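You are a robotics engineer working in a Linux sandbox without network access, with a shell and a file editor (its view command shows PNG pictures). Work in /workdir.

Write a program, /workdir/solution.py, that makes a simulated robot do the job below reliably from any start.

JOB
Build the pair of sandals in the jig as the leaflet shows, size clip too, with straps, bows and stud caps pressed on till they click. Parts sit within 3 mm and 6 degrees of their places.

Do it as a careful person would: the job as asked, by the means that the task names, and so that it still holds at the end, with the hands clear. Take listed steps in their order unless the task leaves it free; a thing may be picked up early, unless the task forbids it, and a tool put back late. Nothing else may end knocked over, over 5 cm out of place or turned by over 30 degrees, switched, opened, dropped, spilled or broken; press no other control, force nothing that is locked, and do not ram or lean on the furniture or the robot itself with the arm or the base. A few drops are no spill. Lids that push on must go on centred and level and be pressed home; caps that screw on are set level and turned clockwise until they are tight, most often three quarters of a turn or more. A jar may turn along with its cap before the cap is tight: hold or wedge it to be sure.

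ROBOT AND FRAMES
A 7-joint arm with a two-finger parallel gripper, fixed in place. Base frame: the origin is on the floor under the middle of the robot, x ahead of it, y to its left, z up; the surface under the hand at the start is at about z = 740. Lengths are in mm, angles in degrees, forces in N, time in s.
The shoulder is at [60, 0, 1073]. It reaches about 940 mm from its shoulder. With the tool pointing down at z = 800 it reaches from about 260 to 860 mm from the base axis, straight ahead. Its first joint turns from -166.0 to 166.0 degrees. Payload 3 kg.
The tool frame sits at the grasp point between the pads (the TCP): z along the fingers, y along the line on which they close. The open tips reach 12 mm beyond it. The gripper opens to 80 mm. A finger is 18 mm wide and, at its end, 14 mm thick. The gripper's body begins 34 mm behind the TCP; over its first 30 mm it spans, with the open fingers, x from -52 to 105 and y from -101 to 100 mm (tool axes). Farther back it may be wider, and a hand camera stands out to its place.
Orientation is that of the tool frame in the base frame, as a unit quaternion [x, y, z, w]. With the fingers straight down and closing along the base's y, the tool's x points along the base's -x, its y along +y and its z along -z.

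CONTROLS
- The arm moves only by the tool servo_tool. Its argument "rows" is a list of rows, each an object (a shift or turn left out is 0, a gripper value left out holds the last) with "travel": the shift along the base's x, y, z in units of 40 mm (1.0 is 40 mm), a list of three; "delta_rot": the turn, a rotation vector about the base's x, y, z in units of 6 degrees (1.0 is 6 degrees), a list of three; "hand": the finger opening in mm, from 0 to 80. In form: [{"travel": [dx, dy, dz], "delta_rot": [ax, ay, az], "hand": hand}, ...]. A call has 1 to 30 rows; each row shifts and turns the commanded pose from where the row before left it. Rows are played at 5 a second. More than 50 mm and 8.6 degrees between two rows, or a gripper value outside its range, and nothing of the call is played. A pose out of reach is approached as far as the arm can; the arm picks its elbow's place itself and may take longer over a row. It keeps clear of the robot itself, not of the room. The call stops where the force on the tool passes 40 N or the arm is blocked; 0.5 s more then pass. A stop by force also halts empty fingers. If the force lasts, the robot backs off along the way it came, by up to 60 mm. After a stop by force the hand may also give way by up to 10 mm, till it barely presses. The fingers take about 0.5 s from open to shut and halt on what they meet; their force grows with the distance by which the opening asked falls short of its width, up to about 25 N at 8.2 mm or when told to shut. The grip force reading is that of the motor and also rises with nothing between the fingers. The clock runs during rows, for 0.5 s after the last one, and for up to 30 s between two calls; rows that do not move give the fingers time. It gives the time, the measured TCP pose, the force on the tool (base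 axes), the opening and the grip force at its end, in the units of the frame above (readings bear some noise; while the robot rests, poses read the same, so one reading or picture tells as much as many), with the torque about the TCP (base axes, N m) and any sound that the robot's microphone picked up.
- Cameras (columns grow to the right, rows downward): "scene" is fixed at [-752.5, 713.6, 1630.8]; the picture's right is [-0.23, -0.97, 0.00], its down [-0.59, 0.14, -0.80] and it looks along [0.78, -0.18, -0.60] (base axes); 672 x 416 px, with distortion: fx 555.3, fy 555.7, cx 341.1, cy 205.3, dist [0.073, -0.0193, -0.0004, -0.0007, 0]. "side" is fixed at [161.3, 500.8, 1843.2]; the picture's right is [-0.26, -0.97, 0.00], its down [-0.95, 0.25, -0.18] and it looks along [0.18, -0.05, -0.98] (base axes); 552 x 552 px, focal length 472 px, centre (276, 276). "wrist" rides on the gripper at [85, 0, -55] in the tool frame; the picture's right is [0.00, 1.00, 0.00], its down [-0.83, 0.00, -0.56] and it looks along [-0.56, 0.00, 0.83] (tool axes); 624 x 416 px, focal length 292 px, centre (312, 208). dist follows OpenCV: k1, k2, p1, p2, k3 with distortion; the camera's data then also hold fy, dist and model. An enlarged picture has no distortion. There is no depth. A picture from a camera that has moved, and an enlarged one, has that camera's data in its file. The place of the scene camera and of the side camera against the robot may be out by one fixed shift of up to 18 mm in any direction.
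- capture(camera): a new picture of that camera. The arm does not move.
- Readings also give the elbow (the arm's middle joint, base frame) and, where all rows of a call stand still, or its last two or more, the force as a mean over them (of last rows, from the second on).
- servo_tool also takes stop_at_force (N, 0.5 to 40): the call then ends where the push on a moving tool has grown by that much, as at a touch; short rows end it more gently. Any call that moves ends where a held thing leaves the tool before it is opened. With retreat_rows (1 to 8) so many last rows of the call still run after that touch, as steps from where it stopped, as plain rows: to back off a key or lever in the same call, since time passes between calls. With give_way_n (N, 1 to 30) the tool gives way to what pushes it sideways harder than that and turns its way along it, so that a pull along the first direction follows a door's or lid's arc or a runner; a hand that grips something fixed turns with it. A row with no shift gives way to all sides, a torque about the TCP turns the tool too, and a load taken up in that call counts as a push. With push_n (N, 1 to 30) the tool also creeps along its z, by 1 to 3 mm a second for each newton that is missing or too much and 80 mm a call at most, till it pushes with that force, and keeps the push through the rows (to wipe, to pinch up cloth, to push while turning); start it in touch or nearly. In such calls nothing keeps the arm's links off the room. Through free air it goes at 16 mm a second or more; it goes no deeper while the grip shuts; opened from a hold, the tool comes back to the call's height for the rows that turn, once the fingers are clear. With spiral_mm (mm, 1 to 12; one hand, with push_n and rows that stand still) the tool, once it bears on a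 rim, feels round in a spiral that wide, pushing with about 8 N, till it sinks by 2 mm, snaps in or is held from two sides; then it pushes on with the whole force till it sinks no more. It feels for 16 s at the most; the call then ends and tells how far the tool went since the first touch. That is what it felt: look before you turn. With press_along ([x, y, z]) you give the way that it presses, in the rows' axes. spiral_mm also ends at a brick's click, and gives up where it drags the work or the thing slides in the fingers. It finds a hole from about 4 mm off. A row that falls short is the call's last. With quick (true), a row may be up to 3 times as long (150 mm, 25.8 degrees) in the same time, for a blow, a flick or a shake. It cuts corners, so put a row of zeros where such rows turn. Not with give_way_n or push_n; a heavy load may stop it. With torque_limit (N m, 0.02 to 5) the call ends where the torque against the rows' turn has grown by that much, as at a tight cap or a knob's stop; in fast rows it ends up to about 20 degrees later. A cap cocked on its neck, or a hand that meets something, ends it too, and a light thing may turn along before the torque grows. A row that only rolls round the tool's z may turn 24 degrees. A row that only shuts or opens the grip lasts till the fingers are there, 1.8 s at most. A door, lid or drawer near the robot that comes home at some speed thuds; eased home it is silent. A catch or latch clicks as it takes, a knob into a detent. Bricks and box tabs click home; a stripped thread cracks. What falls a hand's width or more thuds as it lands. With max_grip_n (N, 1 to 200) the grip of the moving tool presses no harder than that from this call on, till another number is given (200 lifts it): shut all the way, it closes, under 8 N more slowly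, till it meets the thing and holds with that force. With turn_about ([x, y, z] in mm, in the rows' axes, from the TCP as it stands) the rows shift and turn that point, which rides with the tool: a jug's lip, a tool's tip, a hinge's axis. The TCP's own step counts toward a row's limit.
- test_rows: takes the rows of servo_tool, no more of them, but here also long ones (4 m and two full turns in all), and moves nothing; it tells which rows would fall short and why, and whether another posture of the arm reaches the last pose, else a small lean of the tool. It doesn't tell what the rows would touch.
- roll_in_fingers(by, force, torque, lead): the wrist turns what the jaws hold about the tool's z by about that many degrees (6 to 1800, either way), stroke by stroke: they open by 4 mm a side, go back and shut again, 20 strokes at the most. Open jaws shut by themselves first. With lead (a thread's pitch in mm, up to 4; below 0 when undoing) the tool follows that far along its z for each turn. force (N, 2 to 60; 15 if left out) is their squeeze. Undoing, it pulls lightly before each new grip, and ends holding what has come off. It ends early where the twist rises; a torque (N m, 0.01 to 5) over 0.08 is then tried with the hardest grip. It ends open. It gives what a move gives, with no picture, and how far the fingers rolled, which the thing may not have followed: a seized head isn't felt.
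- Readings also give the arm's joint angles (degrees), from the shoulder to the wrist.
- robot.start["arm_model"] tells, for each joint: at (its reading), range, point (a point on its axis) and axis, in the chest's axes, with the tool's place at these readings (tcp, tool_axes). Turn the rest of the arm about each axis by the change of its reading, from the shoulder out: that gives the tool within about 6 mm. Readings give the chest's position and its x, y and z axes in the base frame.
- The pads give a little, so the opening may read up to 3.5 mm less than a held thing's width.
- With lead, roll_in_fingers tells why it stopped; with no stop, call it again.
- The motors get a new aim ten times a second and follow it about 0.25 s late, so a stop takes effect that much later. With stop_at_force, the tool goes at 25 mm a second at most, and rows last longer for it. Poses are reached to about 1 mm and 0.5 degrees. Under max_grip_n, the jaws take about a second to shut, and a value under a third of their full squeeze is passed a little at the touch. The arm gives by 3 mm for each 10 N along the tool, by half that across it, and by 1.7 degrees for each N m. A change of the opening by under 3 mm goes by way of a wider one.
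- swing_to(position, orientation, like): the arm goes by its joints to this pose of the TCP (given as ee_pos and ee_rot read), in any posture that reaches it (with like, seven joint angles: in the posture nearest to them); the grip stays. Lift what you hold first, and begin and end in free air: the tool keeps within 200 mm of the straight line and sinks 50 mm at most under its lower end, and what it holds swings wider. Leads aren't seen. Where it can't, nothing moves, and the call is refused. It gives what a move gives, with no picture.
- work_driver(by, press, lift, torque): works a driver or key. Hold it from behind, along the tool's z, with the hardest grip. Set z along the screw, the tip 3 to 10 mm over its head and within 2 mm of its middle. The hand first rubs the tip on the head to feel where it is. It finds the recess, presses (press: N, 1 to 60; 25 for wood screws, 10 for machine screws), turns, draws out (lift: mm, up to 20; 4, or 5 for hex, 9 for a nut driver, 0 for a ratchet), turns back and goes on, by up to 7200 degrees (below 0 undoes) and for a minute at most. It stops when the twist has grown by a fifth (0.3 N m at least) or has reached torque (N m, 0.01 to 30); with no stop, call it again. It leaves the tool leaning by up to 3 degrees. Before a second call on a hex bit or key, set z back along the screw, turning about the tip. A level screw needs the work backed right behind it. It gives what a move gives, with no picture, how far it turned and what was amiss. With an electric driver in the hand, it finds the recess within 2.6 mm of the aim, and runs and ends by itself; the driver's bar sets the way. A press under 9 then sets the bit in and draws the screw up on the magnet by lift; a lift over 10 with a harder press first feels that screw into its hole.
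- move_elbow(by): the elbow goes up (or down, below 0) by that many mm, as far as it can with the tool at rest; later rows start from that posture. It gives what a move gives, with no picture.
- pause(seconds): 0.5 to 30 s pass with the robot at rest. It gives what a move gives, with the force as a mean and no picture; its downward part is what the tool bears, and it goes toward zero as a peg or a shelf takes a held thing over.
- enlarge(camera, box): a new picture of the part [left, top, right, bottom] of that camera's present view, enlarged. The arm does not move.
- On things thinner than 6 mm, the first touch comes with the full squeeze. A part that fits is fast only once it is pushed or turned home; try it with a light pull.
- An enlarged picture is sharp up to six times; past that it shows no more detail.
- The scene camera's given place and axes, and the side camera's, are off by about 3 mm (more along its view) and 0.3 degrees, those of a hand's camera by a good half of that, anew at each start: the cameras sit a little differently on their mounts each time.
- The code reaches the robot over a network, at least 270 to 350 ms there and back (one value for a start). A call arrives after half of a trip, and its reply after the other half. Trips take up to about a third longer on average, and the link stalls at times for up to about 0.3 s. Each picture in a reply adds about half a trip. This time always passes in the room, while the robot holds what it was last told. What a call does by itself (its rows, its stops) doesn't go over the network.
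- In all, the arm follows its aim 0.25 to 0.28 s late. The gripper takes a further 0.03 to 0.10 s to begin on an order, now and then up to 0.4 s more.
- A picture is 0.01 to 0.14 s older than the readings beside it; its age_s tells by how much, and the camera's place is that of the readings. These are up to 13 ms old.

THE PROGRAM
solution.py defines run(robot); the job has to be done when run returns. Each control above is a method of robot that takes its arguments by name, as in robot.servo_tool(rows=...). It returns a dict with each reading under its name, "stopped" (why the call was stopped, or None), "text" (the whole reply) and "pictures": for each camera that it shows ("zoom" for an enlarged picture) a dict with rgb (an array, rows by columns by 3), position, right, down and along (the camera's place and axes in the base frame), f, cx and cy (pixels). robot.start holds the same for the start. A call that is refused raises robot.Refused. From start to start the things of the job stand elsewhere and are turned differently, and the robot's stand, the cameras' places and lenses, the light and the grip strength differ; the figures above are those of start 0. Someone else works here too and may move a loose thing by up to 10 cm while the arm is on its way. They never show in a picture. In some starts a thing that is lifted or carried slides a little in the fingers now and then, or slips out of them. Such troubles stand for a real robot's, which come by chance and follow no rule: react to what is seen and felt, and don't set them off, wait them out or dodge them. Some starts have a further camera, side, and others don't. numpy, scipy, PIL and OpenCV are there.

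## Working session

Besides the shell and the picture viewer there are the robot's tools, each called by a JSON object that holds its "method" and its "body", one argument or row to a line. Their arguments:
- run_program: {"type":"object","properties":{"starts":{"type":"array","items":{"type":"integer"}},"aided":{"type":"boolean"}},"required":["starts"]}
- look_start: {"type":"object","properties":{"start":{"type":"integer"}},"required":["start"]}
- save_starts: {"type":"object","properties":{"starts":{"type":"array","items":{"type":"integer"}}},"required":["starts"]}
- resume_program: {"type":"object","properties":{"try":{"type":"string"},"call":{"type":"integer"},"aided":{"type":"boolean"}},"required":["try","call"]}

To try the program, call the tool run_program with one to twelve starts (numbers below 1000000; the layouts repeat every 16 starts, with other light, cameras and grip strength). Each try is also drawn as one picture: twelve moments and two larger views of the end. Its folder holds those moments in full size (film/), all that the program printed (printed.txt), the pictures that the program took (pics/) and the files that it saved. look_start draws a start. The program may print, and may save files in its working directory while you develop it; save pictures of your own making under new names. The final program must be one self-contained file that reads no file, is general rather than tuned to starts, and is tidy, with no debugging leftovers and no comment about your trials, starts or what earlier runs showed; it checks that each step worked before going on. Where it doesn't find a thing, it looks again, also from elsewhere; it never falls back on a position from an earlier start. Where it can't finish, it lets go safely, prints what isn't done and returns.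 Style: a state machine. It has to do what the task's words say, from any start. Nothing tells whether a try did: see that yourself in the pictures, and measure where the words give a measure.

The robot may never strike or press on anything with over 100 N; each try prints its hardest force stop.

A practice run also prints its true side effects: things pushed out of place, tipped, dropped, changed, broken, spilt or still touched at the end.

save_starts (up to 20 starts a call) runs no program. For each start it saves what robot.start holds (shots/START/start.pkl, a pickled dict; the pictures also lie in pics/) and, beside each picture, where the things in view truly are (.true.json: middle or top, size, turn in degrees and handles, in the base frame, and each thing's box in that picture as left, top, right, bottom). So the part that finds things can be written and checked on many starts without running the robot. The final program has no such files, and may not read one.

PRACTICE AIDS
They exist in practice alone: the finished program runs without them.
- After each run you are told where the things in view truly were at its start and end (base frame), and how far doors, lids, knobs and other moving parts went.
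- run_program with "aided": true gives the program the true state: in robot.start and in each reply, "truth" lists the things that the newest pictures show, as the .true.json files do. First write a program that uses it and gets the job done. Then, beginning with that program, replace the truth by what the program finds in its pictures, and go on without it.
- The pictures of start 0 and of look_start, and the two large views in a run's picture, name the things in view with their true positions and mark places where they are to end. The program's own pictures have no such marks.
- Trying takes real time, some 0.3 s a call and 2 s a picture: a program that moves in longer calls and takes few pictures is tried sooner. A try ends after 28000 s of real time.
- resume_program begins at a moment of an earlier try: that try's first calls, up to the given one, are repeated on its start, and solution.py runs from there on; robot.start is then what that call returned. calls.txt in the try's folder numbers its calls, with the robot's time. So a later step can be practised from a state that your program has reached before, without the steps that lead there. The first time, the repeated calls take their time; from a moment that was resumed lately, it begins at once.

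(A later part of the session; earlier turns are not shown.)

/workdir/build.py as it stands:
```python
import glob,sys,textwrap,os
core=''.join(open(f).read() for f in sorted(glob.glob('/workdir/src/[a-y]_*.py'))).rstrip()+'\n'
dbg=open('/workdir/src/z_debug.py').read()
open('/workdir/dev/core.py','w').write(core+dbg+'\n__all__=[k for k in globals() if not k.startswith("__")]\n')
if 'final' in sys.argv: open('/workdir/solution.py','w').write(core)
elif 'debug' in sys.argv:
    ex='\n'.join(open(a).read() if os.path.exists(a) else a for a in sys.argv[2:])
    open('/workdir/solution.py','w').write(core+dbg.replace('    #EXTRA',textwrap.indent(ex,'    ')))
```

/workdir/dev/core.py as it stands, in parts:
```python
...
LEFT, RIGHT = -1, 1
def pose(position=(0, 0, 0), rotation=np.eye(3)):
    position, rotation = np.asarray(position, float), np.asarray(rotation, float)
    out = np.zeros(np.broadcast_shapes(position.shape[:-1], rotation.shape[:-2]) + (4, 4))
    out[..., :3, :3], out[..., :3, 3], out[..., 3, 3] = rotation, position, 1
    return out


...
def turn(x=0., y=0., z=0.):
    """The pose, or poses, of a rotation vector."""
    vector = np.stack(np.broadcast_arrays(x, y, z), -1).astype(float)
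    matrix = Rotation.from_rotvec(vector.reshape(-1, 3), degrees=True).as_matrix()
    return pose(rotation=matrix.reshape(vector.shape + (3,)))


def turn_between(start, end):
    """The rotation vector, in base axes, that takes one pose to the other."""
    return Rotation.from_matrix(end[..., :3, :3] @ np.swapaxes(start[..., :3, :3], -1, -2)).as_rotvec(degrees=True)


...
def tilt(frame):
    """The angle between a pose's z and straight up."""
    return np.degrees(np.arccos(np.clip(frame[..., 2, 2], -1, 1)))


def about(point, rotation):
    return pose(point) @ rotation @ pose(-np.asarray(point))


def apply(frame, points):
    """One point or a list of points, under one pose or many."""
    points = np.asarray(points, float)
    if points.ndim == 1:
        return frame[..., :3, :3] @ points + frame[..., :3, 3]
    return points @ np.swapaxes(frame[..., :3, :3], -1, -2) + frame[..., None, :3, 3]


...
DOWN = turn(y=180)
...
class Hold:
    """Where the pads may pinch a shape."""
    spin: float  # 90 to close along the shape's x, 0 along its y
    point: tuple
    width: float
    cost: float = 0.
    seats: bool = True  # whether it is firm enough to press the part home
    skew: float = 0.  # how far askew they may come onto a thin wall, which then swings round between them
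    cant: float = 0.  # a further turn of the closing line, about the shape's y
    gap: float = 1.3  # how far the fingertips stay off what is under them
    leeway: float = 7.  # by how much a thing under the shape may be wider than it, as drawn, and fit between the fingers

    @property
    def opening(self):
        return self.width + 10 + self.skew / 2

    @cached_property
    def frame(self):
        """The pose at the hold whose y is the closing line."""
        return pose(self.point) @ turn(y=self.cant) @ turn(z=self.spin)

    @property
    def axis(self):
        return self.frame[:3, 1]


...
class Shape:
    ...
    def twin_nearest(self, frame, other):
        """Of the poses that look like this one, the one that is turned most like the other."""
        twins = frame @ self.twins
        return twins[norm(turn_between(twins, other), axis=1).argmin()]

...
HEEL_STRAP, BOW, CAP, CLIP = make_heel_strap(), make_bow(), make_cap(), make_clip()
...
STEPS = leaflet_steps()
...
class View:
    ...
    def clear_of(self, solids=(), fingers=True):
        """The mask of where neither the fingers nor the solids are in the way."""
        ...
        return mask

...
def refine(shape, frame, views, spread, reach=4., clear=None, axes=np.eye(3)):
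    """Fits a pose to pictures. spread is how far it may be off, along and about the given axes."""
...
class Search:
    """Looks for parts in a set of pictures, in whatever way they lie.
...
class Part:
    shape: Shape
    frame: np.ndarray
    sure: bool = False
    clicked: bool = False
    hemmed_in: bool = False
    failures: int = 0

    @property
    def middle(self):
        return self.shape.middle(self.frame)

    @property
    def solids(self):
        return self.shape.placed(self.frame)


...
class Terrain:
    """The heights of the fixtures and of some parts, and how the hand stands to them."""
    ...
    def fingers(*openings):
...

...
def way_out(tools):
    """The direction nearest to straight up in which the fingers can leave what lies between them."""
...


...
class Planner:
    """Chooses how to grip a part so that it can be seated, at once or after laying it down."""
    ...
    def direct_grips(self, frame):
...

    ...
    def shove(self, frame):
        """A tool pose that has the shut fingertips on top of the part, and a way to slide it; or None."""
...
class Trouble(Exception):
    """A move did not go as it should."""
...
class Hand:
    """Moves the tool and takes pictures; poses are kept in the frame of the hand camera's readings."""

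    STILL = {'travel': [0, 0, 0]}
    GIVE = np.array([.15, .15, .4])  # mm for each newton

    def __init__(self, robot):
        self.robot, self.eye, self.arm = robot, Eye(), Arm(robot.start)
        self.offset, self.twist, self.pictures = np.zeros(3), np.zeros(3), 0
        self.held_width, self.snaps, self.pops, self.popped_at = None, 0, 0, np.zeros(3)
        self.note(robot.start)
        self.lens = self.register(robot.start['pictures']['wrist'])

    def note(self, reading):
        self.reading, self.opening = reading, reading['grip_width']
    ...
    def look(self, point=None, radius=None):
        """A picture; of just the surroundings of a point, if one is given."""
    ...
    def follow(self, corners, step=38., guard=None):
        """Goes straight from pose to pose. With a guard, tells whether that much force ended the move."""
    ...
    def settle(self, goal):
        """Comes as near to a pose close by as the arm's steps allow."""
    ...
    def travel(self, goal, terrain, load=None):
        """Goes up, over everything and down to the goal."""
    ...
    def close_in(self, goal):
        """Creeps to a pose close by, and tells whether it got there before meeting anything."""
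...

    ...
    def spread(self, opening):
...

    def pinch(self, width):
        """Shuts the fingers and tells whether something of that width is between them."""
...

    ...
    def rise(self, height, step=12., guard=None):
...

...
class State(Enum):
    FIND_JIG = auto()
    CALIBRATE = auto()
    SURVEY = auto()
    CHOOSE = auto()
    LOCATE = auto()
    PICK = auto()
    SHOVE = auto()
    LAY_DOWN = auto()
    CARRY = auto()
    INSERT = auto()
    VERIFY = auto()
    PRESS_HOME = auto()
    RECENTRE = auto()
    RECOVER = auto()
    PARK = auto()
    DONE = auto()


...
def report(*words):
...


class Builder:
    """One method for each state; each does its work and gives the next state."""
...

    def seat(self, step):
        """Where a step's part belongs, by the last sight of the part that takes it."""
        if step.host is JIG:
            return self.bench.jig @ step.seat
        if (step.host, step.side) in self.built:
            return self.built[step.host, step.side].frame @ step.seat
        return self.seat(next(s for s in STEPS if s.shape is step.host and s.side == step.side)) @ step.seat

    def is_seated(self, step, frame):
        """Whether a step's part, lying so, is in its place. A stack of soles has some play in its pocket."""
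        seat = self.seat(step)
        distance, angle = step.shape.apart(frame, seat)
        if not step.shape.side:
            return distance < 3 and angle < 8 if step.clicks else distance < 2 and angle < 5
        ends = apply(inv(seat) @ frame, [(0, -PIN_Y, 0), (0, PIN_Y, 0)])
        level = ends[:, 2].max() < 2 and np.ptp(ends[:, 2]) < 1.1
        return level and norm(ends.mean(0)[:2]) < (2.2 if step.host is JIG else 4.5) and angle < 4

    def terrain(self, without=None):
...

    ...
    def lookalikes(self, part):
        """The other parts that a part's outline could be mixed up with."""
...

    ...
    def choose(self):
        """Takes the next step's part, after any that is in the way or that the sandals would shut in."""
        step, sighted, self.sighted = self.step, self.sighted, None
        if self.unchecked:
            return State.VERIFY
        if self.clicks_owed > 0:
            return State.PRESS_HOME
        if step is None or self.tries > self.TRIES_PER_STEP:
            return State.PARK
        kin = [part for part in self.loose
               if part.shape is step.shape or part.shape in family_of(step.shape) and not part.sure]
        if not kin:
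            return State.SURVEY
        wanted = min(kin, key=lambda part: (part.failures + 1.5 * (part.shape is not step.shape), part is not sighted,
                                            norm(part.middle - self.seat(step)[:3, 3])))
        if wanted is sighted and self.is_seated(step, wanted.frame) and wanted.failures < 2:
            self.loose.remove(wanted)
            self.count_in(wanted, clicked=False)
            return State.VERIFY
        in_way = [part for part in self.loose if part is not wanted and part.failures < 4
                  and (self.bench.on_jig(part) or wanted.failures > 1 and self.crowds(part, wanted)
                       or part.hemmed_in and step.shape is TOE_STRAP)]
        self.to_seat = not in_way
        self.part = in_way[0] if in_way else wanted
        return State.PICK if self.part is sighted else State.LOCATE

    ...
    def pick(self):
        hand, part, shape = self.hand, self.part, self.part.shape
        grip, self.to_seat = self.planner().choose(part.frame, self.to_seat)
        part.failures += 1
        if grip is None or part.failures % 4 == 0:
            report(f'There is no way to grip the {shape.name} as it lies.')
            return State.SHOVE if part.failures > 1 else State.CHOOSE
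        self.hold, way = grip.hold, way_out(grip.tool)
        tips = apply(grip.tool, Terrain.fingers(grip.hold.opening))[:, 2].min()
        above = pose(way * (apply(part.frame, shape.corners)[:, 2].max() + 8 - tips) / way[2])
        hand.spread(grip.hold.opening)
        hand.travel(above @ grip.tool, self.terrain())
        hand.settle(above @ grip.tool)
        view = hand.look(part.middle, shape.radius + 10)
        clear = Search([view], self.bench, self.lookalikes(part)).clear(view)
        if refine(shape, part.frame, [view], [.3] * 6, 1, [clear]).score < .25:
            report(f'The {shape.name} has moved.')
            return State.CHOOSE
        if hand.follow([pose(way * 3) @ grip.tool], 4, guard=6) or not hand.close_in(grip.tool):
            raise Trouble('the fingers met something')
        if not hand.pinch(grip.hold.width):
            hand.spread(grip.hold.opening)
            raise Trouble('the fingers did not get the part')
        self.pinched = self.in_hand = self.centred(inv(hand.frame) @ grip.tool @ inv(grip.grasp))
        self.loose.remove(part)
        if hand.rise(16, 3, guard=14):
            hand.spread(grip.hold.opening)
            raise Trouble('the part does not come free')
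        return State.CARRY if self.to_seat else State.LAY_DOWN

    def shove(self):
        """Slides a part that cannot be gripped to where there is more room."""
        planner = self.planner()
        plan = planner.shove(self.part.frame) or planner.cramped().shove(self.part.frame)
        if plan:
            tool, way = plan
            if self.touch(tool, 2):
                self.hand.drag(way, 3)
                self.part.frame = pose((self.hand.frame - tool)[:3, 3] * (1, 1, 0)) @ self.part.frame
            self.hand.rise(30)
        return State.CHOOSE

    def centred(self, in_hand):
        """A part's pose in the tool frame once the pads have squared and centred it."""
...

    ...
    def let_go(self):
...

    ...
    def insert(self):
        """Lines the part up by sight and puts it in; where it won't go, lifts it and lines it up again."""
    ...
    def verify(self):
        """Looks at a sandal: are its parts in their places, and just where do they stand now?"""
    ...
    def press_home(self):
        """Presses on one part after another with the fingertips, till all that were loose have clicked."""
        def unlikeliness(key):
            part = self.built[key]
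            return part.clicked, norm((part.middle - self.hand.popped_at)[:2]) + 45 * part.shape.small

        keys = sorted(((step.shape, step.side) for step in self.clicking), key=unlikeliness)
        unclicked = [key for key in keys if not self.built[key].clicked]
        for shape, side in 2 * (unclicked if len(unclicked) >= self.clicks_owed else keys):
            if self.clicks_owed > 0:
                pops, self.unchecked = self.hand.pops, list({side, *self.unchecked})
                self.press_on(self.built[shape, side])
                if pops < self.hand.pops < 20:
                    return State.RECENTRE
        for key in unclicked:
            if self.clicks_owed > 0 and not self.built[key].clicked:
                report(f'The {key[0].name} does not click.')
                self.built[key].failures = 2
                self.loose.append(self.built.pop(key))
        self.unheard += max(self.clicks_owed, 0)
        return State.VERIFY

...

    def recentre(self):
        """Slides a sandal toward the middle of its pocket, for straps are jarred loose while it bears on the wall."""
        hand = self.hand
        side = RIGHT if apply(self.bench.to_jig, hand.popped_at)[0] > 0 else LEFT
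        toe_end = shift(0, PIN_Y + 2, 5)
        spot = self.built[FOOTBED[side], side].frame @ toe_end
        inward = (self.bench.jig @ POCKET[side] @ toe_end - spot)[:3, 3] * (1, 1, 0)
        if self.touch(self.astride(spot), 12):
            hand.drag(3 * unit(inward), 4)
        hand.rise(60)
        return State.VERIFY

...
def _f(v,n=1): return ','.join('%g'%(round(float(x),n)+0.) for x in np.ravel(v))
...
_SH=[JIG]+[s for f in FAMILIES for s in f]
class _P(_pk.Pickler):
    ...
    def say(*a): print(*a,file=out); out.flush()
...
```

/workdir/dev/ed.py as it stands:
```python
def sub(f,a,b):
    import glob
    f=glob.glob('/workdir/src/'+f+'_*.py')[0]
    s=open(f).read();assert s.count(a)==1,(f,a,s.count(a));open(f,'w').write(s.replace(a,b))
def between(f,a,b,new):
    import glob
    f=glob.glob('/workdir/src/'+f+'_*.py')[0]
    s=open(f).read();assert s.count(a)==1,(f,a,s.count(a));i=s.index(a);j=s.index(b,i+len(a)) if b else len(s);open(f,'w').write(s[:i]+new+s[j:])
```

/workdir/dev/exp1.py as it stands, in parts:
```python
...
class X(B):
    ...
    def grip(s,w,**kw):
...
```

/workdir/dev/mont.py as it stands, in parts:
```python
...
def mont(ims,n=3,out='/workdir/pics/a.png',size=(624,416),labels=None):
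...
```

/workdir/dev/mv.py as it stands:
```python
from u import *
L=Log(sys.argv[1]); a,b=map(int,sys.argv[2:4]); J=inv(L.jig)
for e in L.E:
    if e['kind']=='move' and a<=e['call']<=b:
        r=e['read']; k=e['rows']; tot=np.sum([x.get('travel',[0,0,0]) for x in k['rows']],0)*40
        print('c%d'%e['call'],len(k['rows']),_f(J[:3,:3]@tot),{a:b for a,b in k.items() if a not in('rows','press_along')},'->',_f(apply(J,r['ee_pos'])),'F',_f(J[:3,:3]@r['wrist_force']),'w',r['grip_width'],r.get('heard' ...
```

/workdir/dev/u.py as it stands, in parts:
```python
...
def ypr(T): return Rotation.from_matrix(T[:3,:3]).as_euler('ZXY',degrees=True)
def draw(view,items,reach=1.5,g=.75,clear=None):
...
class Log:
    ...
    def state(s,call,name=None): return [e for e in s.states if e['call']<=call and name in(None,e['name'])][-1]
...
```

```bash
cd /workdir; grep -n "" runs/037_start74/out.txt | sed -n '/LOCATE left bow/,/LOCATE left stud/p' | cut -d: -f2- | cut -c1-150; sed -n '1,/LOCATE left stud/p' runs/036_start67/out.txt | cut -c1-150; ls runs/037_start74
```

```text
[c663 v191] LOCATE left bow | bow try 0 1227s
  -> bow 85.5,144.9,-0.6/89.1,0.1,0.2  bow:0.78 
[c669 v194] PICK
  grip cost 15 hold 1 pad -1,10 lean 5 strain 0  1s
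[c682 v195] CARRY
[c686 v196] INSERT
  press False 6-0 aim -0.4,0.2,8.1/0.4,0,0 end -2.1,0.2,4.2/0.4,0,-0.1
  press True 6-0 aim 0.4,-0.2,8.6/-0.4,-0.2,0.3 end 0.6,-0.6,2/-0.4,-0.2,0.3
[c698 v198] VERIFY
  seen footL 0.75 0.5,-0.7,-0.3/0,0,0.7 | bow 0.72 0.3,-0.1,0.6/0.6,0.5,0.3
[c703 v200] PRESS_HOME
  press_on bow 0.8,0.5,10.8 7-0
[c711 v200] VERIFY
  seen footL 0.85 0.6,-0.8,0/0,0,0.8 | bow 0.74 0.1,-0.1,0.1/0.1,-0.7,0.3
[c716 v202] LOCATE right bow | bow try 0 1301s
  -> bow 38.8,-142.8,-0.1/95.6,0.1,0.1  bow:0.93 
[c722 v205] PICK
  grip cost 14 hold 1 pad 0,10 lean 0 strain 2  2s
[c735 v206] CARRY
[c739 v207] INSERT
  press True 7-0 aim -0.5,0.6,7.8/0.1,-0.2,0 end -0.3,1.1,1.1/0.1,-0.2,0
[c746 v208] VERIFY
  seen footR 0.80 0.6,1.2,-0.4/0,0,0.7 | bow 0.60 -0.5,0.2,0.6/0.1,2.6,-5.9
[c751 v210] PRESS_HOME
  press_on bow 0.2,0.1,10.3 8-0
[c757 v210] VERIFY
  seen footR 0.82 0.4,1,-0.5/-0.1,0.1,0.8 | bow 0.81 0.1,-0.1,0/0.1,-0.4,-13
[c762 v212] LOCATE left stud cap | stud cap try 0 1402s
[c747 v1] LOCATE left bow | bow try 3 0s
  -> bow -13,-89.6,15/-20,-0.1,0.1  bow:0.86 
[c753 v4] PICK
  grip cost 17 hold 0 pad -3,10 lean 10 strain 4 VIA 14s
[c765 v5] LAY_DOWN
[c775 v7] LOCATE left bow | bow try 4 54s
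  -> bow -180.2,105.4,-0.4/5.3,0,-0.1  bow:0.88 
[c782 v10] PICK
  grip cost 5 hold 0 pad 1,10 lean 10 strain 0  1s
[c795 v11] CARRY
[c799 v12] INSERT
  press True 6-0 aim -0.7,0,8.4/0.3,0,0.1 end 0.4,0.4,2.4/0.2,-0.1,0.1
[c804 v13] VERIFY
  seen footL 0.80 0.8,-1.8,-0.2/0.2,0,-0.1 | bow 0.64 0.3,-0.6,0.6/0.1,-0.4,-0.6
[c809 v15] PRESS_HOME
  press_on bow 0.6,-1.3,12.3 7-0
[c816 v15] VERIFY
  seen footL 0.85 1.1,-1.6,0.2/0,-0.1,-0.1 | bow 0.77 0,-0.3,0.1/0.4,0.6,0.3
[c821 v17] LOCATE right bow | bow try 0 111s
  -> bow 82.9,-171.5,0.2/8,0,0  bow:0.90 
[c827 v20] PICK
  grip cost 4 hold 0 pad 0,9 lean 5 strain 0  1s
[c841 v21] CARRY
[c845 v22] INSERT
  press False 7-0 aim -0.5,-0.3,8.2/0,0,0 end -1.6,-1.7,4.1/0,0,0
  press True 7-0 aim 0.6,0.3,9.1/0,0.2,-0.4 end 0.9,0.6,1.5/0,0.2,-0.4
[c858 v24] VERIFY
  seen footR 0.80 -0.5,-1.5,-0.2/0.1,0,0.9 | bow 0.69 -0.2,-0.1,0.7/1,0.6,-5.5
[c863 v26] PRESS_HOME
  press_on bow -0.2,-0.1,10.5 8-0
[c869 v26] VERIFY
  seen footR 0.80 -0.7,-1.5,-0.3/0.1,0.1,0.9 | bow 0.73 0,-0.2,0.2/0.3,0.6,-5.2
[c874 v28] LOCATE left stud cap | stud cap try 0 194s
calls.txt
film
film.png
log.pkl
out.txt
pics
printed.txt
solution.py
```

```bash
cd /workdir && python3 - <<'EOF'
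import re,glob
import numpy as np
for name in ('bow','stud','size'):
    out=[]
    for f in sorted(glob.glob('runs/0[23][0-9]_*/out.txt')):
        if int(f[5:8])<28: continue
        hold=None; seq=[]
        for l in open(f):
            m=re.search(r'grip cost \d+ hold (\d+)',l)
            if m: hold=m[1]
            if 'press True' in l: seq=[]; h=hold
            m=re.search(r'seen .*\| '+name+r' ([\d.]+) (\S+)/(\S+)',l)
            if m: seq.append([float(x) for x in m[3].split(',')])
            if ('LOCATE' in l or 'PARK' in l) and seq:
                out.append((h,seq)); seq=[]
    if name=='bow':
        for h in '01': print(name,'hold',h,' '.join('%g>%g'%(s[0][2],s[-1][2]) for k,s in out if k==h))
    A=np.array([s[-1] for k,s in out]); print(name,len(A),'tilt',np.sort(np.hypot(A[:,0],A[:,1]))[-6:].round(1),'yaw',np.sort(abs(A[:,2]))[-8:])
EOF
```

```text
bow hold 0 0.6>0.6 0.3>-0.3 -0.2>0 0.1>0.1 1.2>0.3 0.9>0 0.2>0.2 0.6>0.6 0.5>-0.2 0.3>-0.1 0.2>-0.1 0.1>0.6 1.3>0.4 0>0.5 -0.3>0.6 0.5>0 0.3>0 -0.5>-0.5 -0.7>-0.7 0.7>0.7 1.6>0.1 1.4>1.3 0.6>0.4 0.7>0.1 0>0 0.1>-0.3 -0.8>-0.8 -0.6>0.3 -5.5>-5.2 0.9>0.9 -1>-0.3 -0.9>-0.9 -0.7>-0.7 0.2>-0.3 -0.1>-0.2 -0.2>-0.2 -0.6>0.7 -0.9>-0.9
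bow hold 1 1.2>1.2 0>0 1.8>1.8 0.6>1.5 0.8>-0.1 0.5>0.5 0>0.3 0.3>0.3 -5.9>-13
bow 48 tilt [1.2 1.2 1.4 1.5 1.7 1.7] yaw [ 0.9  0.9  1.2  1.3  1.5  1.8  5.2 13. ]
stud 65 tilt [1.1 1.2 1.2 1.2 1.3 1.3] yaw [0.9 0.9 0.9 0.9 1.  1.  1.  1.1]
size 21 tilt [1.3 1.4 1.6 1.8 1.8 2.3] yaw [1.2 1.4 1.5 1.7 1.9 1.9 2.4 3. ]
```

```bash
cd /workdir && python3 - <<'EOF'
import sys; sys.path.insert(0,'/workdir/dev')
from ed import *
between('e','        self.hold, way = grip.hold, way_out(grip.tool)\n','    def shove(self):','''        if not self.take_hold(grip):
            return State.CHOOSE
        self.loose.remove(part)
        if hand.rise(16, 3, guard=14):
            hand.spread(grip.hold.opening)
            raise Trouble('the part does not come free')
        return State.CARRY if self.to_seat else State.LAY_DOWN

    def take_hold(self, grip):
        """Pinches the chosen part, unless a last look from just above shows that it has moved."""
        hand, part, shape = self.hand, self.part, self.part.shape
        self.hold, way = grip.hold, way_out(grip.tool)
        tips = apply(grip.tool, Terrain.fingers(grip.hold.opening))[:, 2].min()
        above = pose(way * (apply(part.frame, shape.corners)[:, 2].max() + 8 - tips) / way[2])
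        hand.spread(grip.hold.opening)
        hand.travel(above @ grip.tool, self.terrain())
        hand.settle(above @ grip.tool)
        view = hand.look(part.middle, shape.radius + 10)
        clear = Search([view], self.bench, self.lookalikes(part)).clear(view)
        if refine(shape, part.frame, [view], [.3] * 6, 1, [clear]).score < .25:
            report(f'The {shape.name} has moved.')
            return False
        if hand.follow([pose(way * 3) @ grip.tool], 4, guard=6) or not hand.close_in(grip.tool):
            raise Trouble('the fingers met something')
        if not hand.pinch(grip.hold.width):
            hand.spread(grip.hold.opening)
            raise Trouble('the fingers did not get the part')
        self.pinched = self.in_hand = self.centred(inv(hand.frame) @ grip.tool @ inv(grip.grasp))
        return True

''')
sub('e','''    def recentre(self):''','''    def straighten(self):
        """Turns a bow square that has swivelled on its stud."""
        hand, step = self.hand, self.swivelled[0]
        self.part, self.unchecked = self.built[step.shape, step.side], [step.side]
        self.part.twists += 1
        seat = step.shape.twin_nearest(self.seat(step), self.part.frame)
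        grips = Planner(self.terrain(self.part), step.shape, seat, hand.can_reach).direct_grips(self.part.frame)
        if grips and self.take_hold(grips[0]):
            hand.follow([about(seat[:3, 3], turn(z=-self.swivel(step))) @ hand.frame], guard=8)
            self.let_go()
        return State.VERIFY

    def recentre(self):''')
sub('e','''    def seat(self, step):''','''    @property
    def swivelled(self):
        """The steps whose bows stand askew and are worth another try."""
        return [step for step in self.clicking
                if step.shape is BOW and abs(self.swivel(step)) > 3 and self.built[BOW, step.side].twists < 5]

    def swivel(self, step):
        """How far a built part is turned from its seat about the upright."""
        frame = self.built[step.shape, step.side].frame
        return turn_between(step.shape.twin_nearest(self.seat(step), frame), frame)[2]

    def seat(self, step):''')
sub('e','''        if self.clicks_owed > 0:
            return State.PRESS_HOME
''','''        if self.swivelled:
            return State.STRAIGHTEN
        if self.clicks_owed > 0:
            return State.PRESS_HOME
''')
sub('e','    RECENTRE = auto()\n','    STRAIGHTEN = auto()\n    RECENTRE = auto()\n')
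sub('c','    failures: int = 0\n','    failures: int = 0\n    twists: int = 0\n')
sub('e','''        if not step.shape.side:
            return distance''','''        if step.shape is BOW:
            return distance < 3 and tilt(inv(seat) @ frame) < 8
        if not step.shape.side:
            return distance''')
EOF
cat > /tmp/x.py <<'EOF'
RESUME=('037_start74',757)
def EXPERIMENT(b,robot):
    b.verify()
    for k in range(3):
        if b.swivelled: b.straighten(); b.verify()
    say(b.hand.snaps,b.hand.pops)
EOF
python3 build.py debug /tmp/x.py
```

```text
(no output)
```

{"method": "resume_program", "body": {
  "try": "037_start74",
  "call": 757,
  "aided": true
}}

```text
start 74: the program ran to its end; ended at 1462 s after 56 calls; force stops 0; side effects: none; picture: runs/038_start74/film.png
truly, at the start (base frame, mm): rubber outsole middle [416.0, 359.0, 772.0], turned -40.0 degrees; cork midsole middle [102.0, 667.0, 766.0], turned -57.0 degrees; pink footbed middle [553.0, 243.0, 762.0], turned -40.0 degrees; rubber outsole middle [151.0, 591.0, 772.0], turned -57.0 degrees; cork midsole middle [484.0, 301.0, 766.0], turned -40.0 degrees; pink footbed middle [53.0, 742.0, 762.0], turned -57.0 degrees; size clip middle [266.0, 448.0, 747.0], turned -125.0 degrees; heel strap middle [269.0, 794.0, 756.0], turned -30.0 degrees; instep strap middle [235.0, 769.0, 774.0], turned -45.0 degrees; toe strap middle [353.0, 744.0, 762.0], turned 165.0 degrees; pink bow middle [294.0, 409.0, 745.0], turned 51.0 degrees; gold stud cap middle [214.0, 447.0, 746.0], turned 12.0 degrees; heel strap middle [677.0, 497.0, 748.0], turned 16.0 degrees; instep strap middle [619.0, 402.0, 774.0], turned -45.0 degrees; toe strap middle [737.0, 475.0,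 762.0], turned -146.0 degrees; pink bow middle [530.0, 579.0, 745.0], turned 44.0 degrees
truly, at the end (base frame, mm): rubber outsole middle [334.0, 571.0, 764.0], turned -44.0 degrees; cork midsole middle [334.0, 570.0, 765.0], turned -44.0 degrees; pink footbed middle [334.0, 570.0, 773.0], turned -44.0 degrees; rubber outsole middle [402.0, 504.0, 764.0], turned -44.0 degrees; cork midsole middle [401.0, 503.0, 765.0], turned -43.0 degrees; pink footbed middle [401.0, 503.0, 773.0], turned -43.0 degrees; size clip middle [266.0, 448.0, 747.0], turned -125.0 degrees; heel strap middle [295.0, 531.0, 788.0], turned -44.0 degrees; instep strap middle [332.0, 569.0, 790.0], turned 136.0 degrees; toe strap middle [358.0, 595.0, 784.0], turned 136.0 degrees; pink bow middle [425.0, 529.0, 808.0], turned 133.0 degrees; gold stud cap middle [214.0, 447.0, 746.0], turned 12.0 degrees; heel strap middle [363.0, 463.0, 788.0], turned -44.0 degrees; instep strap middle [400.0, 502.0, 790.0], turned -43.0 degrees; toe strap middle [425.0, 529.0, 784.0], turned -43.0 degrees; pink bow middle [358.0, 595.0, 808.0], turned 136.0 degrees
```

```bash
cd /workdir && cat runs/038_start74/out.txt | cut -c1-150; cd dev; python3 mv.py 038_start74 765 782 | cut -c1-170
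```

```text
[c757 v1] VERIFY
  seen footR 0.79 0.4,1.1,-0.5/-0.1,0.1,0.8 | bow 0.85 0,0,0/0.1,-0.2,-13
[c762 v3] STRAIGHTEN
    c773 {'heard': 'pop'} F 0.7,-1,0 w 31.6
[c775 v4] VERIFY
  seen footR 0.80 0.6,0.9,-0.5/-0.2,0.1,1.2 | bow 0.84 0,0.1,-0.2/0.2,0.2,-4.3
[c780 v6] STRAIGHTEN
[c792 v7] VERIFY
  seen footR 0.80 0.2,0.6,-0.5/-0.1,0.1,1.4 | bow 0.84 0.1,0.2,-0.1/0.5,0.2,-3.4
[c797 v9] STRAIGHTEN
    c806 {'heard': 'pop'} F 1.9,1.8,-0.9 w 30.9
[c808 v10] VERIFY
  seen footR 0.81 0.3,-0.2,-0.5/0,0.1,1.5 | bow 0.85 0,0.3,-0.1/-0.1,0.1,-4.1
9 2
end 46s calls 813
c765 4 0.7,0.7,-11 {'stop_at_force': 6} -> 47.6,36,94.5 F 0.2,0.1,0.4 w 41.7   M 0,0.03,0.01 t 1385.4
c766 2 0,-1.4,-1 {} -> 47.8,34.7,93.3 F 0.5,0.2,-0.2 w 41.7   M -0.01,0.01,-0.03 t 1386.6
c767 2 0,0,1 {} -> 47.3,34,94.5 F -0.4,0.1,0.1 w 41.7   M -0.03,0.03,-0.02 t 1387.8
c768 2 0,1.4,-1 {} -> 46.5,35.4,93.3 F -0.1,-0.2,-0.3 w 41.7   M -0.01,-0.01,0 t 1389.0
c770 5 1.4,0,-15 {'stop_at_force': 6} -> 48.4,35.6,77.6 F -0.5,0.5,-0.5 w 41.7   M -0.01,-0.02,-0.02 t 1391.3
c771 4 -0.7,-0.7,-2 {'stop_at_force': 5} -> 47.7,34.9,76.5 F 0.6,-0.6,-1 w 41.7   M -0.05,-0.01,0.01 t 1393.0
c772 3 0,0,0 {} -> 47.9,35,76.4 F -0.5,0.2,0.2 w 31.1   M -0.01,0.01,-0.02 t 1394.6
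c773 3 0,0,0 {'stop_at_force': 8} -> 47.7,35.1,76.2 F 1.2,-0.2,0 w 31.6 pop  M -0.01,0,0.01 t 1396.0
c774 2 0,0,0 {} -> 47.5,35.2,76.2 F -0.4,-0.4,-0.1 w 41.5   M 0.01,0.01,0.01 t 1397.2
c775 4 0.1,0,30 {} -> 49.5,34.6,106.6 F 0.1,0.1,0.7 w 41.5   M 0.01,0.03,-0.02 t 1398.8
c776 7 -17.6,-106.7,91.1 {} -> 31,-71,197.3 F 0.4,0,-1.6 w 41.5   M 0.03,0.01,0.02 t 1401.1
c777 2 0,0,0 {} -> 31,-71,197.4 F -0.5,-1.2,-0.3 w 79.8   M 0.02,-0.01,0.04 t 1402.5
c779 14 27.7,214.2,-20.3 {} -> 58.2,142.4,177.7 F -0.6,-0.4,-0.7 w 79.8   M 0,-0.01,-0.02 t 1406.6
c781 2 0,0,0 {} -> 58.1,142.5,178 F 0.3,0,-0.4 w 42.0   M 0.01,-0.01,0.01 t 1408.8
c782 16 -10.1,-107.6,-73.9 {} -> 47.4,35.7,102.8 F -0.7,0.1,0.5 w 42.0   M 0.01,0.01,0 t 1412.8
```

```bash
cd /workdir/dev; python3 mv.py 038_start74 786 792 | cut -c1-150;  python3 mv.py 038_start74 803 808 | cut -c1-150; python3 - <<'EOF'
from u import *
L=Log('038_start74'); J=inv(L.jig)
print([(e['call'],_f(ypr(J@pose(e['read']['ee_pos'],Rotation.from_quat(e['read']['ee_rot']).as_matrix())@DOWN))) for e in L.E if e['kind']=='move' and e['call'] in (772,773,774,789,790,791,805,806,807)])
EOF
python3 mv.py 037_start74 740 756 | cut -c1-150; python3 mv.py 036_start67 852 858 | cut -c1-150
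```

```text
c787 5 0.7,0.7,-15 {'stop_at_force': 6} -> 49.5,35.4,78.1 F 0.4,0.5,-0.2 w 42.0   M 0.01,-0.01,-0.01 t 1419.0
c788 5 -2.1,-0.7,-3 {'stop_at_force': 5} -> 46.9,34.4,75.5 F -0.4,-0.4,-0.2 w 42.0   M 0,0,0 t 1420.8
c789 3 0,0,0 {} -> 47.3,34.3,75 F 2.1,-1.8,1 w 31.1 snap  M -0.01,-0.19,-0.04 t 1422.4
c790 2 0,0,0 {'stop_at_force': 8} -> 47.4,34.5,75 F 1.6,-0.3,0.3 w 31.1   M 0.06,-0.14,-0.67 t 1423.6
c791 2 0,0,0 {} -> 45.9,34.3,75 F 0.1,-0.4,0 w 42.0   M 0.03,-0.03,0.02 t 1424.9
c792 4 0.1,0,30 {} -> 46.2,32.9,105.4 F 0.1,0.1,-0.4 w 42.0   M 0.01,0,0.04 t 1426.5
c803 5 0.7,0.7,-15 {'stop_at_force': 6} -> 48.6,36.3,79.6 F 0.2,-0.1,0.6 w 42.3   M 0.01,-0.01,0 t 1446.0
c804 6 -1.4,-1.4,-4 {'stop_at_force': 5} -> 47.2,35.6,76.3 F 0.4,0.4,-0.4 w 42.3   M 0.04,0,-0.02 t 1448.0
c805 3 0,0,0 {} -> 47.5,35.8,76.3 F 0.6,1.3,1.9 w 30.9   M -0.01,-0.11,-0.07 t 1449.6
c806 2 0,0,0 {'stop_at_force': 8} -> 47.2,35.2,76.3 F 0.1,2.6,-0.9 w 30.9 pop  M 0.11,0,-0.33 t 1450.9
c807 2 0,0,0 {} -> 46.7,35.1,75.9 F 0.1,0.4,-0.4 w 42.2   M 0,0.03,0 t 1452.3
c808 4 0.1,0,30 {} -> 46.4,36.7,105.2 F -0.1,0.6,-0.3 w 42.2   M 0.02,0.02,0.04 t 1453.9
[(772, '77.1,-0.1,-0.1'), (773, '90.1,0.1,-0.2'), (774, '90.1,0.1,-0.2'), (789, '86.3,-0.3,-0.5'), (790, '89.5,-0.3,-0.4'), (791, '90.5,-0.3,-0.4'), (805, '87.2,-0.4,-0.6'), (806, '89.9,-0.3,-0.5'), (807, '90.5,-0.3,-0.5')]
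c741 2 0,0,-7 {} -> 47.5,35.2,85.2 F -0.2,-0.5,-0.4 w 10.7   M -0.01,-0.03,-0.01 t 1341.4
c742 2 -0.7,0.7,1 {} -> 46.8,36.8,86.5 F 0.6,-0.4,0 w 10.7   M -0.01,0.01,0.04 t 1342.8
c743 2 0.7,-0.7,-1 {} -> 47.7,35.4,85.5 F -0.6,-0.4,0.2 w 10.7   M 0.01,-0.04,-0.01 t 1344.0
c744 8 0,0,-7 {'stop_at_force': 2.4} -> 47.5,34.8,78.8 F -0.1,1.3,1.1 w 10.7   M 0.01,0.01,-0.03 t 1346.5
c745 2 0,0,0 {} -> 47.5,34.6,78.7 F -0.1,0.9,-0.2 w 22.0   M -0.01,0,-0.01 t 1347.9
c746 4 0.1,0,30 {} -> 46.7,36.2,107.5 F 1.1,-0.1,0.1 w 22.0   M -0.01,-0.02,0.01 t 1349.5
c747 15 -58.6,-82.6,66.2 {} -> -12,-45.7,173.9 F 0.3,-0.4,-1.1 w 22.0   M 0,0,0.02 t 1353.4
c748 2 0,0,0 {} -> -12.3,-46.3,174 F 0.1,-0.2,-0.3 w 79.8   M -0.01,-0.01,0.06 t 1355.0
c750 7 133.7,129.3,-0.4 {} -> 120.5,82.4,173.5 F -0.3,1.3,-0.5 w 79.8   M -0.01,-0.01,-0.02 t 1357.7
c752 2 0,0,0 {} -> 120.8,82.6,173.5 F -0.5,0.1,-0.2 w 0.0   M 0.01,0.05,-0.02 t 1359.9
c753 9 -71.6,-47.4,-67.8 {} -> 52.4,34.7,107.4 F 0.2,-0.4,0.5 w 0.0   M 0.03,0.01,0 t 1362.5
c754 5 -3.6,0.7,-15 {'stop_at_force': 6} -> 47.6,35.2,92.5 F -0.1,-0.7,0.2 w 0.0   M -0.01,0,0 t 1364.4
c755 2 1.4,0,0 {} -> 48.9,35,91.6 F 1.1,0.3,-0.1 w 0.0   M -0.04,-0.03,-0.03 t 1365.6
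c756 21 0,0,-20 {'stop_at_force': 2.4} -> 49,35.3,86.3 F -0.5,0.2,0.6 w 0.0 snap STOP M -0.02,0.01,-0.01 t 1368.0
c853 2 -0.7,-2.1,-2 {} -> 49.3,32.9,87.7 F 1.2,1.8,0.2 w 30.8   M -0.03,-0.04,-0.04 t 1511.9
c854 2 0,0,-2 {} -> 50.4,33.3,85 F 0.3,-0.1,-1 w 30.8   M -0.02,0.04,0.02 t 1513.1
c855 2 -1.4,0,1 {} -> 48.3,32.7,87.1 F 0.1,0.1,0 w 30.8   M -0.01,0.01,0 t 1514.4
c856 9 0,0,-8 {'stop_at_force': 2.4} -> 47.8,32.2,79.5 F 0.3,0.3,0.2 w 30.8  STOP M -0.01,-0.01,0 t 1517.2
c857 2 0,0,0 {} -> 47.8,32.2,79.4 F 1.1,-0.1,0.3 w 41.8   M -0.01,0,0.01 t 1518.6
c858 4 0,0,30 {} -> 46.6,32.2,109.7 F 0,0,0.3 w 41.8   M 0.01,-0.01,0.04 t 1520.2
```

```bash
cd /workdir/dev; python3 - <<'EOF'
from u import *
ims=[]
for r in ['036_start67']+['037_start%d'%k for k in range(70,76)]+['032_start%d'%k for k in (56,58,59,60)]:
    L=Log(r); o=[]
    for e in L.E:
        if e['kind']=='inhand' and _SH[e['shape']] is BOW and L.state(e['call']-1)['name']=='INSERT':
            v=L.view(e['view']); T=v.tool@e['after']
            M=[refine(BOW,T@turn(z=a),[v],(.4,.4,.3,.5,.5,8),2,[v.clear_of(fingers=False)]) for a in (-5,5)]
            o.append('w%.0f:'%v.opening+'/'.join('%.1f'%turn_between(T,m.frame)[2] for m in M)+'(%.2f)'%M[0].score)
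            if r in('036_start67','037_start74'): ims.append(draw(v,[(BOW,T)],clear=v.clear_of(fingers=False)))
    print(r,*o)
mont(ims,3,size=(468,312))
EOF
```

```text
036_start67 w31:-0.1/0.1(0.91) w31:-0.1/0.1(0.88) w31:-0.1/0.0(0.87)
037_start70 w31:-0.3/0.2(0.88) w31:-0.0/0.2(0.89)
037_start71 w31:-0.0/0.2(0.90) w11:-0.1/0.5(0.74)
037_start72 w31:-0.2/-0.0(0.88) w31:-0.1/0.1(0.90)
037_start73 w31:-0.2/-0.1(0.84) w31:-0.1/0.0(0.91)
037_start74 w11:-0.2/0.1(0.79) w11:-0.0/0.3(0.77) w11:-0.2/0.3(0.71)
037_start75 w31:-0.1/0.1(0.90) w31:-0.0/0.1(0.88)
032_start56 w31:0.1/0.2(0.90) w31:-0.2/0.0(0.87)
032_start58 w31:-0.2/-0.1(0.90) w31:-0.1/0.2(0.89) w31:0.0/0.3(0.90)
032_start59 w12:0.1/0.1(0.79) w31:0.0/0.2(0.87)
032_start60 w31:-0.1/0.1(0.91) w31:-0.1/-0.0(0.90)
```

View /workdir/pics/a.png

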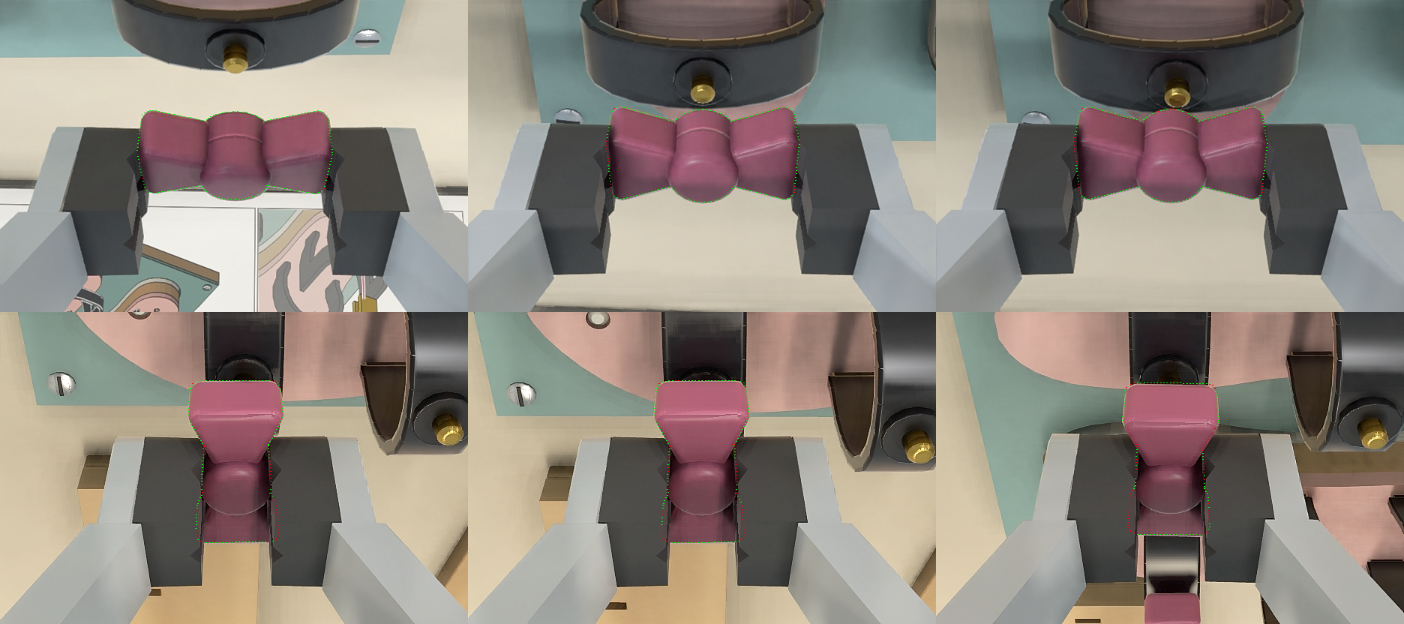

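```bash
cd /workdir && python3 - <<'EOF'
import sys; sys.path.insert(0,'/workdir/dev')
from ed import *
between('e','    def straighten(self):','    def recentre(self):','''    def straighten(self):
        """Turns a bow square that has swivelled on its stud. If it had clicked, it has to be pressed home again."""
        hand, step = self.hand, self.swivelled[0]
        part = self.part = self.built[BOW, step.side]
        part.twists += 1
        self.unchecked = [step.side]
        grips = Planner(self.terrain(part), BOW, self.seat(step), hand.can_reach).direct_grips(part.frame)
        fast = hand.snaps - hand.pops
        if grips and self.take_hold(grips[0]):
            for _ in range(5):
                view = hand.look(part.middle, BOW.radius + 8)
                part.frame = refine(BOW, view.tool @ self.in_hand, [view], (.4, .4, .3, .5, .5, 8), 2,
                                    [view.clear_of(fingers=False)]).frame
                angle = self.swivel(step) + hand.WIND_UP * hand.reading['ft_torque'][2]
                if abs(angle) < 1 or hand.follow([about(part.middle, turn(z=-angle)) @ hand.frame], guard=8):
                    break
            self.let_go()
            part.clicked = part.clicked + hand.snaps - hand.pops > fast
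        return State.VERIFY

''')
sub('d',"    GIVE = np.array([.15, .15, .4])  # mm for each newton\n","    GIVE = np.array([.15, .15, .4])  # mm for each newton\n    WIND_UP = 5.  # degrees by which arm, pads and work together give for each N m\n")
sub('e','for shape, side in 2 * (unclicked if len(unclicked) >= self.clicks_owed else keys):','for shape, side in unclicked + (2 * keys if self.hand.pops else unclicked):')
EOF
cat > /tmp/x.py <<'EOF'
RESUME=('037_start74',757)
def EXPERIMENT(b,robot):
    def settle():
        s=State.VERIFY
        while s in (State.VERIFY,State.CHOOSE,State.STRAIGHTEN,State.PRESS_HOME,State.RECENTRE): s=getattr(b,s.name.lower())()
        say('== settled',b.hand.snaps,b.hand.pops,b.clicks_owed,b.unheard,[round(b.swivel(st),1) for st in STEPS if st.shape is BOW])
    settle()
    for k,(side,angle) in enumerate(((LEFT,7),(RIGHT,5),(LEFT,-16),(RIGHT,25),(LEFT,-5))):
        old=Builder.swivel; Builder.swivel=lambda s,st:old(s,st)-angle*(st.side==side)
        b.built[BOW,side].twists=0; b.straighten(); Builder.swivel=old
        if k%2: b.verify(); b.press_home(); b.unchecked=[side]
        b.built[BOW,side].twists=0; say('== spoilt',side,angle); settle()
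EOF
python3 build.py debug /tmp/x.py
```

```text
(no output)
```

{"method": "resume_program", "body": {
  "try": "037_start74",
  "call": 757,
  "aided": true
}}

```text
start 74: the program ran to its end; ended at 1754 s after 231 calls; force stops 0; side effects: none; picture: runs/039_start74/film.png
truly, at the start (base frame, mm): rubber outsole middle [416.0, 359.0, 772.0], turned -40.0 degrees; cork midsole middle [102.0, 667.0, 766.0], turned -57.0 degrees; pink footbed middle [553.0, 243.0, 762.0], turned -40.0 degrees; rubber outsole middle [151.0, 591.0, 772.0], turned -57.0 degrees; cork midsole middle [484.0, 301.0, 766.0], turned -40.0 degrees; pink footbed middle [53.0, 742.0, 762.0], turned -57.0 degrees; size clip middle [266.0, 448.0, 747.0], turned -125.0 degrees; heel strap middle [269.0, 794.0, 756.0], turned -30.0 degrees; instep strap middle [235.0, 769.0, 774.0], turned -45.0 degrees; toe strap middle [353.0, 744.0, 762.0], turned 165.0 degrees; pink bow middle [294.0, 409.0, 745.0], turned 51.0 degrees; gold stud cap middle [214.0, 447.0, 746.0], turned 12.0 degrees; heel strap middle [677.0, 497.0, 748.0], turned 16.0 degrees; instep strap middle [619.0, 402.0, 774.0], turned -45.0 degrees; toe strap middle [737.0, 475.0, 762.0], turned -146.0 degrees; pink bow middle [530.0, 579.0, 745.0], turned 44.0 degrees
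truly, at the end (base frame, mm): rubber outsole middle [334.0, 571.0, 764.0], turned -44.0 degrees; cork midsole middle [333.0, 571.0, 765.0], turned -43.0 degrees; pink footbed middle [333.0, 571.0, 773.0], turned -43.0 degrees; rubber outsole middle [402.0, 504.0, 764.0], turned -44.0 degrees; cork midsole middle [402.0, 504.0, 765.0], turned -44.0 degrees; pink footbed middle [402.0, 504.0, 773.0], turned -44.0 degrees; size clip middle [266.0, 448.0, 747.0], turned -125.0 degrees; heel strap middle [295.0, 531.0, 788.0], turned -43.0 degrees; instep strap middle [332.0, 570.0, 790.0], turned 137.0 degrees; toe strap middle [357.0, 597.0, 784.0], turned 136.0 degrees; pink bow middle [427.0, 529.0, 808.0], turned 134.0 degrees; gold stud cap middle [214.0, 447.0, 746.0], turned 12.0 degrees; heel strap middle [364.0, 464.0, 788.0], turned -45.0 degrees; instep strap middle [401.0, 502.0, 790.0], turned -44.0 degrees; toe strap middle [427.0, 529.0, 784.0], turned -44.0 degrees; pink bow middle [357.0, 597.0, 808.0], turned 136.0 degrees
b.built[BOW,side].twists=0; say('== spoilt',side,angle); settle()
                                                             ~~~~~~^^
  File "solution.py", line 2393, in settle
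    say('== settled',b.hand.snaps,b.hand.pops,b.clicks_owed,b.unheard,[round(b.swivel(st),1) for st in STEPS if st.shape is BOW])
                                                                             ~~~~~~~~^^^^
  File "solution.py", line 1778, in swivel
    frame = self.built[step.shape, step.side].frame
            ~~~~~~~~~~^^^^^^^^^^^^^^^^^^^^^^^
KeyError: (<<run_path>.Shape object at 0x7ff81a884750>, -1)
```

```bash
cd /workdir && grep -v VERIFY runs/039_start74/out.txt | sed 's/seen foot.*|//' | cut -c1-110
```

```text
   bow 0.77 0,0.1,0/0.1,0.2,-12.9
[c762 v3] STRAIGHTEN
    c773 {'heard': 'pop'} F 0.5,0.1,0.5 w 31.4
   bow 0.79 0.3,0.2,-0.2/0.3,0.3,-1.2
[c781 v9] PRESS_HOME
  press_on bow 0.7,0.6,11.2 9-1
   bow 0.80 0,0.2,0/0.3,0.2,-1.3
== settled 9 1 0 0 [np.float64(0.3), np.float64(-1.2)]
[c794 v11] STRAIGHTEN
== spoilt -1 7
   bow 0.66 0,-0.1,0.2/0.1,-0.9,6.7
[c812 v16] STRAIGHTEN
    c824 {'heard': 'pop'} F 2.5,-1.9,-0.4 w 31.1
    c828 {'heard': 'pop, snap'} F 2.5,0.4,1.8 w 32.0
   bow 0.68 0.1,-0.1,0.2/0.3,-0.7,0
[c837 v24] PRESS_HOME
  press_on bow -0.4,0.3,10.8 10-3
  press_on bow 0,-0.2,9.4 10-3
  press_on toe  0.1,-1.5,34.9 10-3
  press_on inst -1.2,-3.2,47.6 10-3
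  press_on heel 0.7,-0.2,49.7 10-3
  press_on toe  2.1,0.1,33.7 10-3
  press_on inst 0.9,-1.1,48.5 10-3
  press_on heel -2.2,-1.3,52.2 10-3
  press_on bow -0.5,-0.1,10.8 10-3
  press_on bow 1.3,-2.2,9.7 10-3
  press_on toe  -1,-0.7,34.5 10-3
  press_on inst 0.3,0.2,49.6 10-3
  press_on heel 0.5,-0.9,50.5 10-3
  press_on toe  1.4,-0.7,35.7 10-3
  press_on inst 0.9,-0.1,48.4 10-3
  press_on heel 0.6,-0.5,50.8 10-3
  press_on bow -1.4,-0.4,10.4 10-3
!! The bow does not click.
   bow 0.79 0,0.2,-0.1/0.2,0.3,-1.5
   heel 0.76 -0.1,0,0.4/-0.1,0.2,-0.1
Traceback (most recent call last):
  File "solution.py", line 2409, in run
    EXPERIMENT(b,robot) if EXPERIMENT else b.run(State[E[k]['name']])
    ~~~~~~~~~~^^^^^^^^^
  File "solution.py", line 2399, in EXPERIMENT
    b.built[BOW,side].twists=0; say('== spoilt',side,angle); settle()
                                                             ~~~~~~^^
  File "solution.py", line 2393, in settle
    say('== settled',b.hand.snaps,b.hand.pops,b.clicks_owed,b.unheard,[round(b.swivel(st),1) for st in STEPS i
                                                                             ~~~~~~~~^^^^
  File "solution.py", line 1778, in swivel
    frame = self.built[step.shape, step.side].frame
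            ~~~~~~~~~~^^^^^^^^^^^^^^^^^^^^^^^
KeyError: (<<run_path>.Shape object at 0x7ff81a884750>, -1)

end 294s calls 988
```

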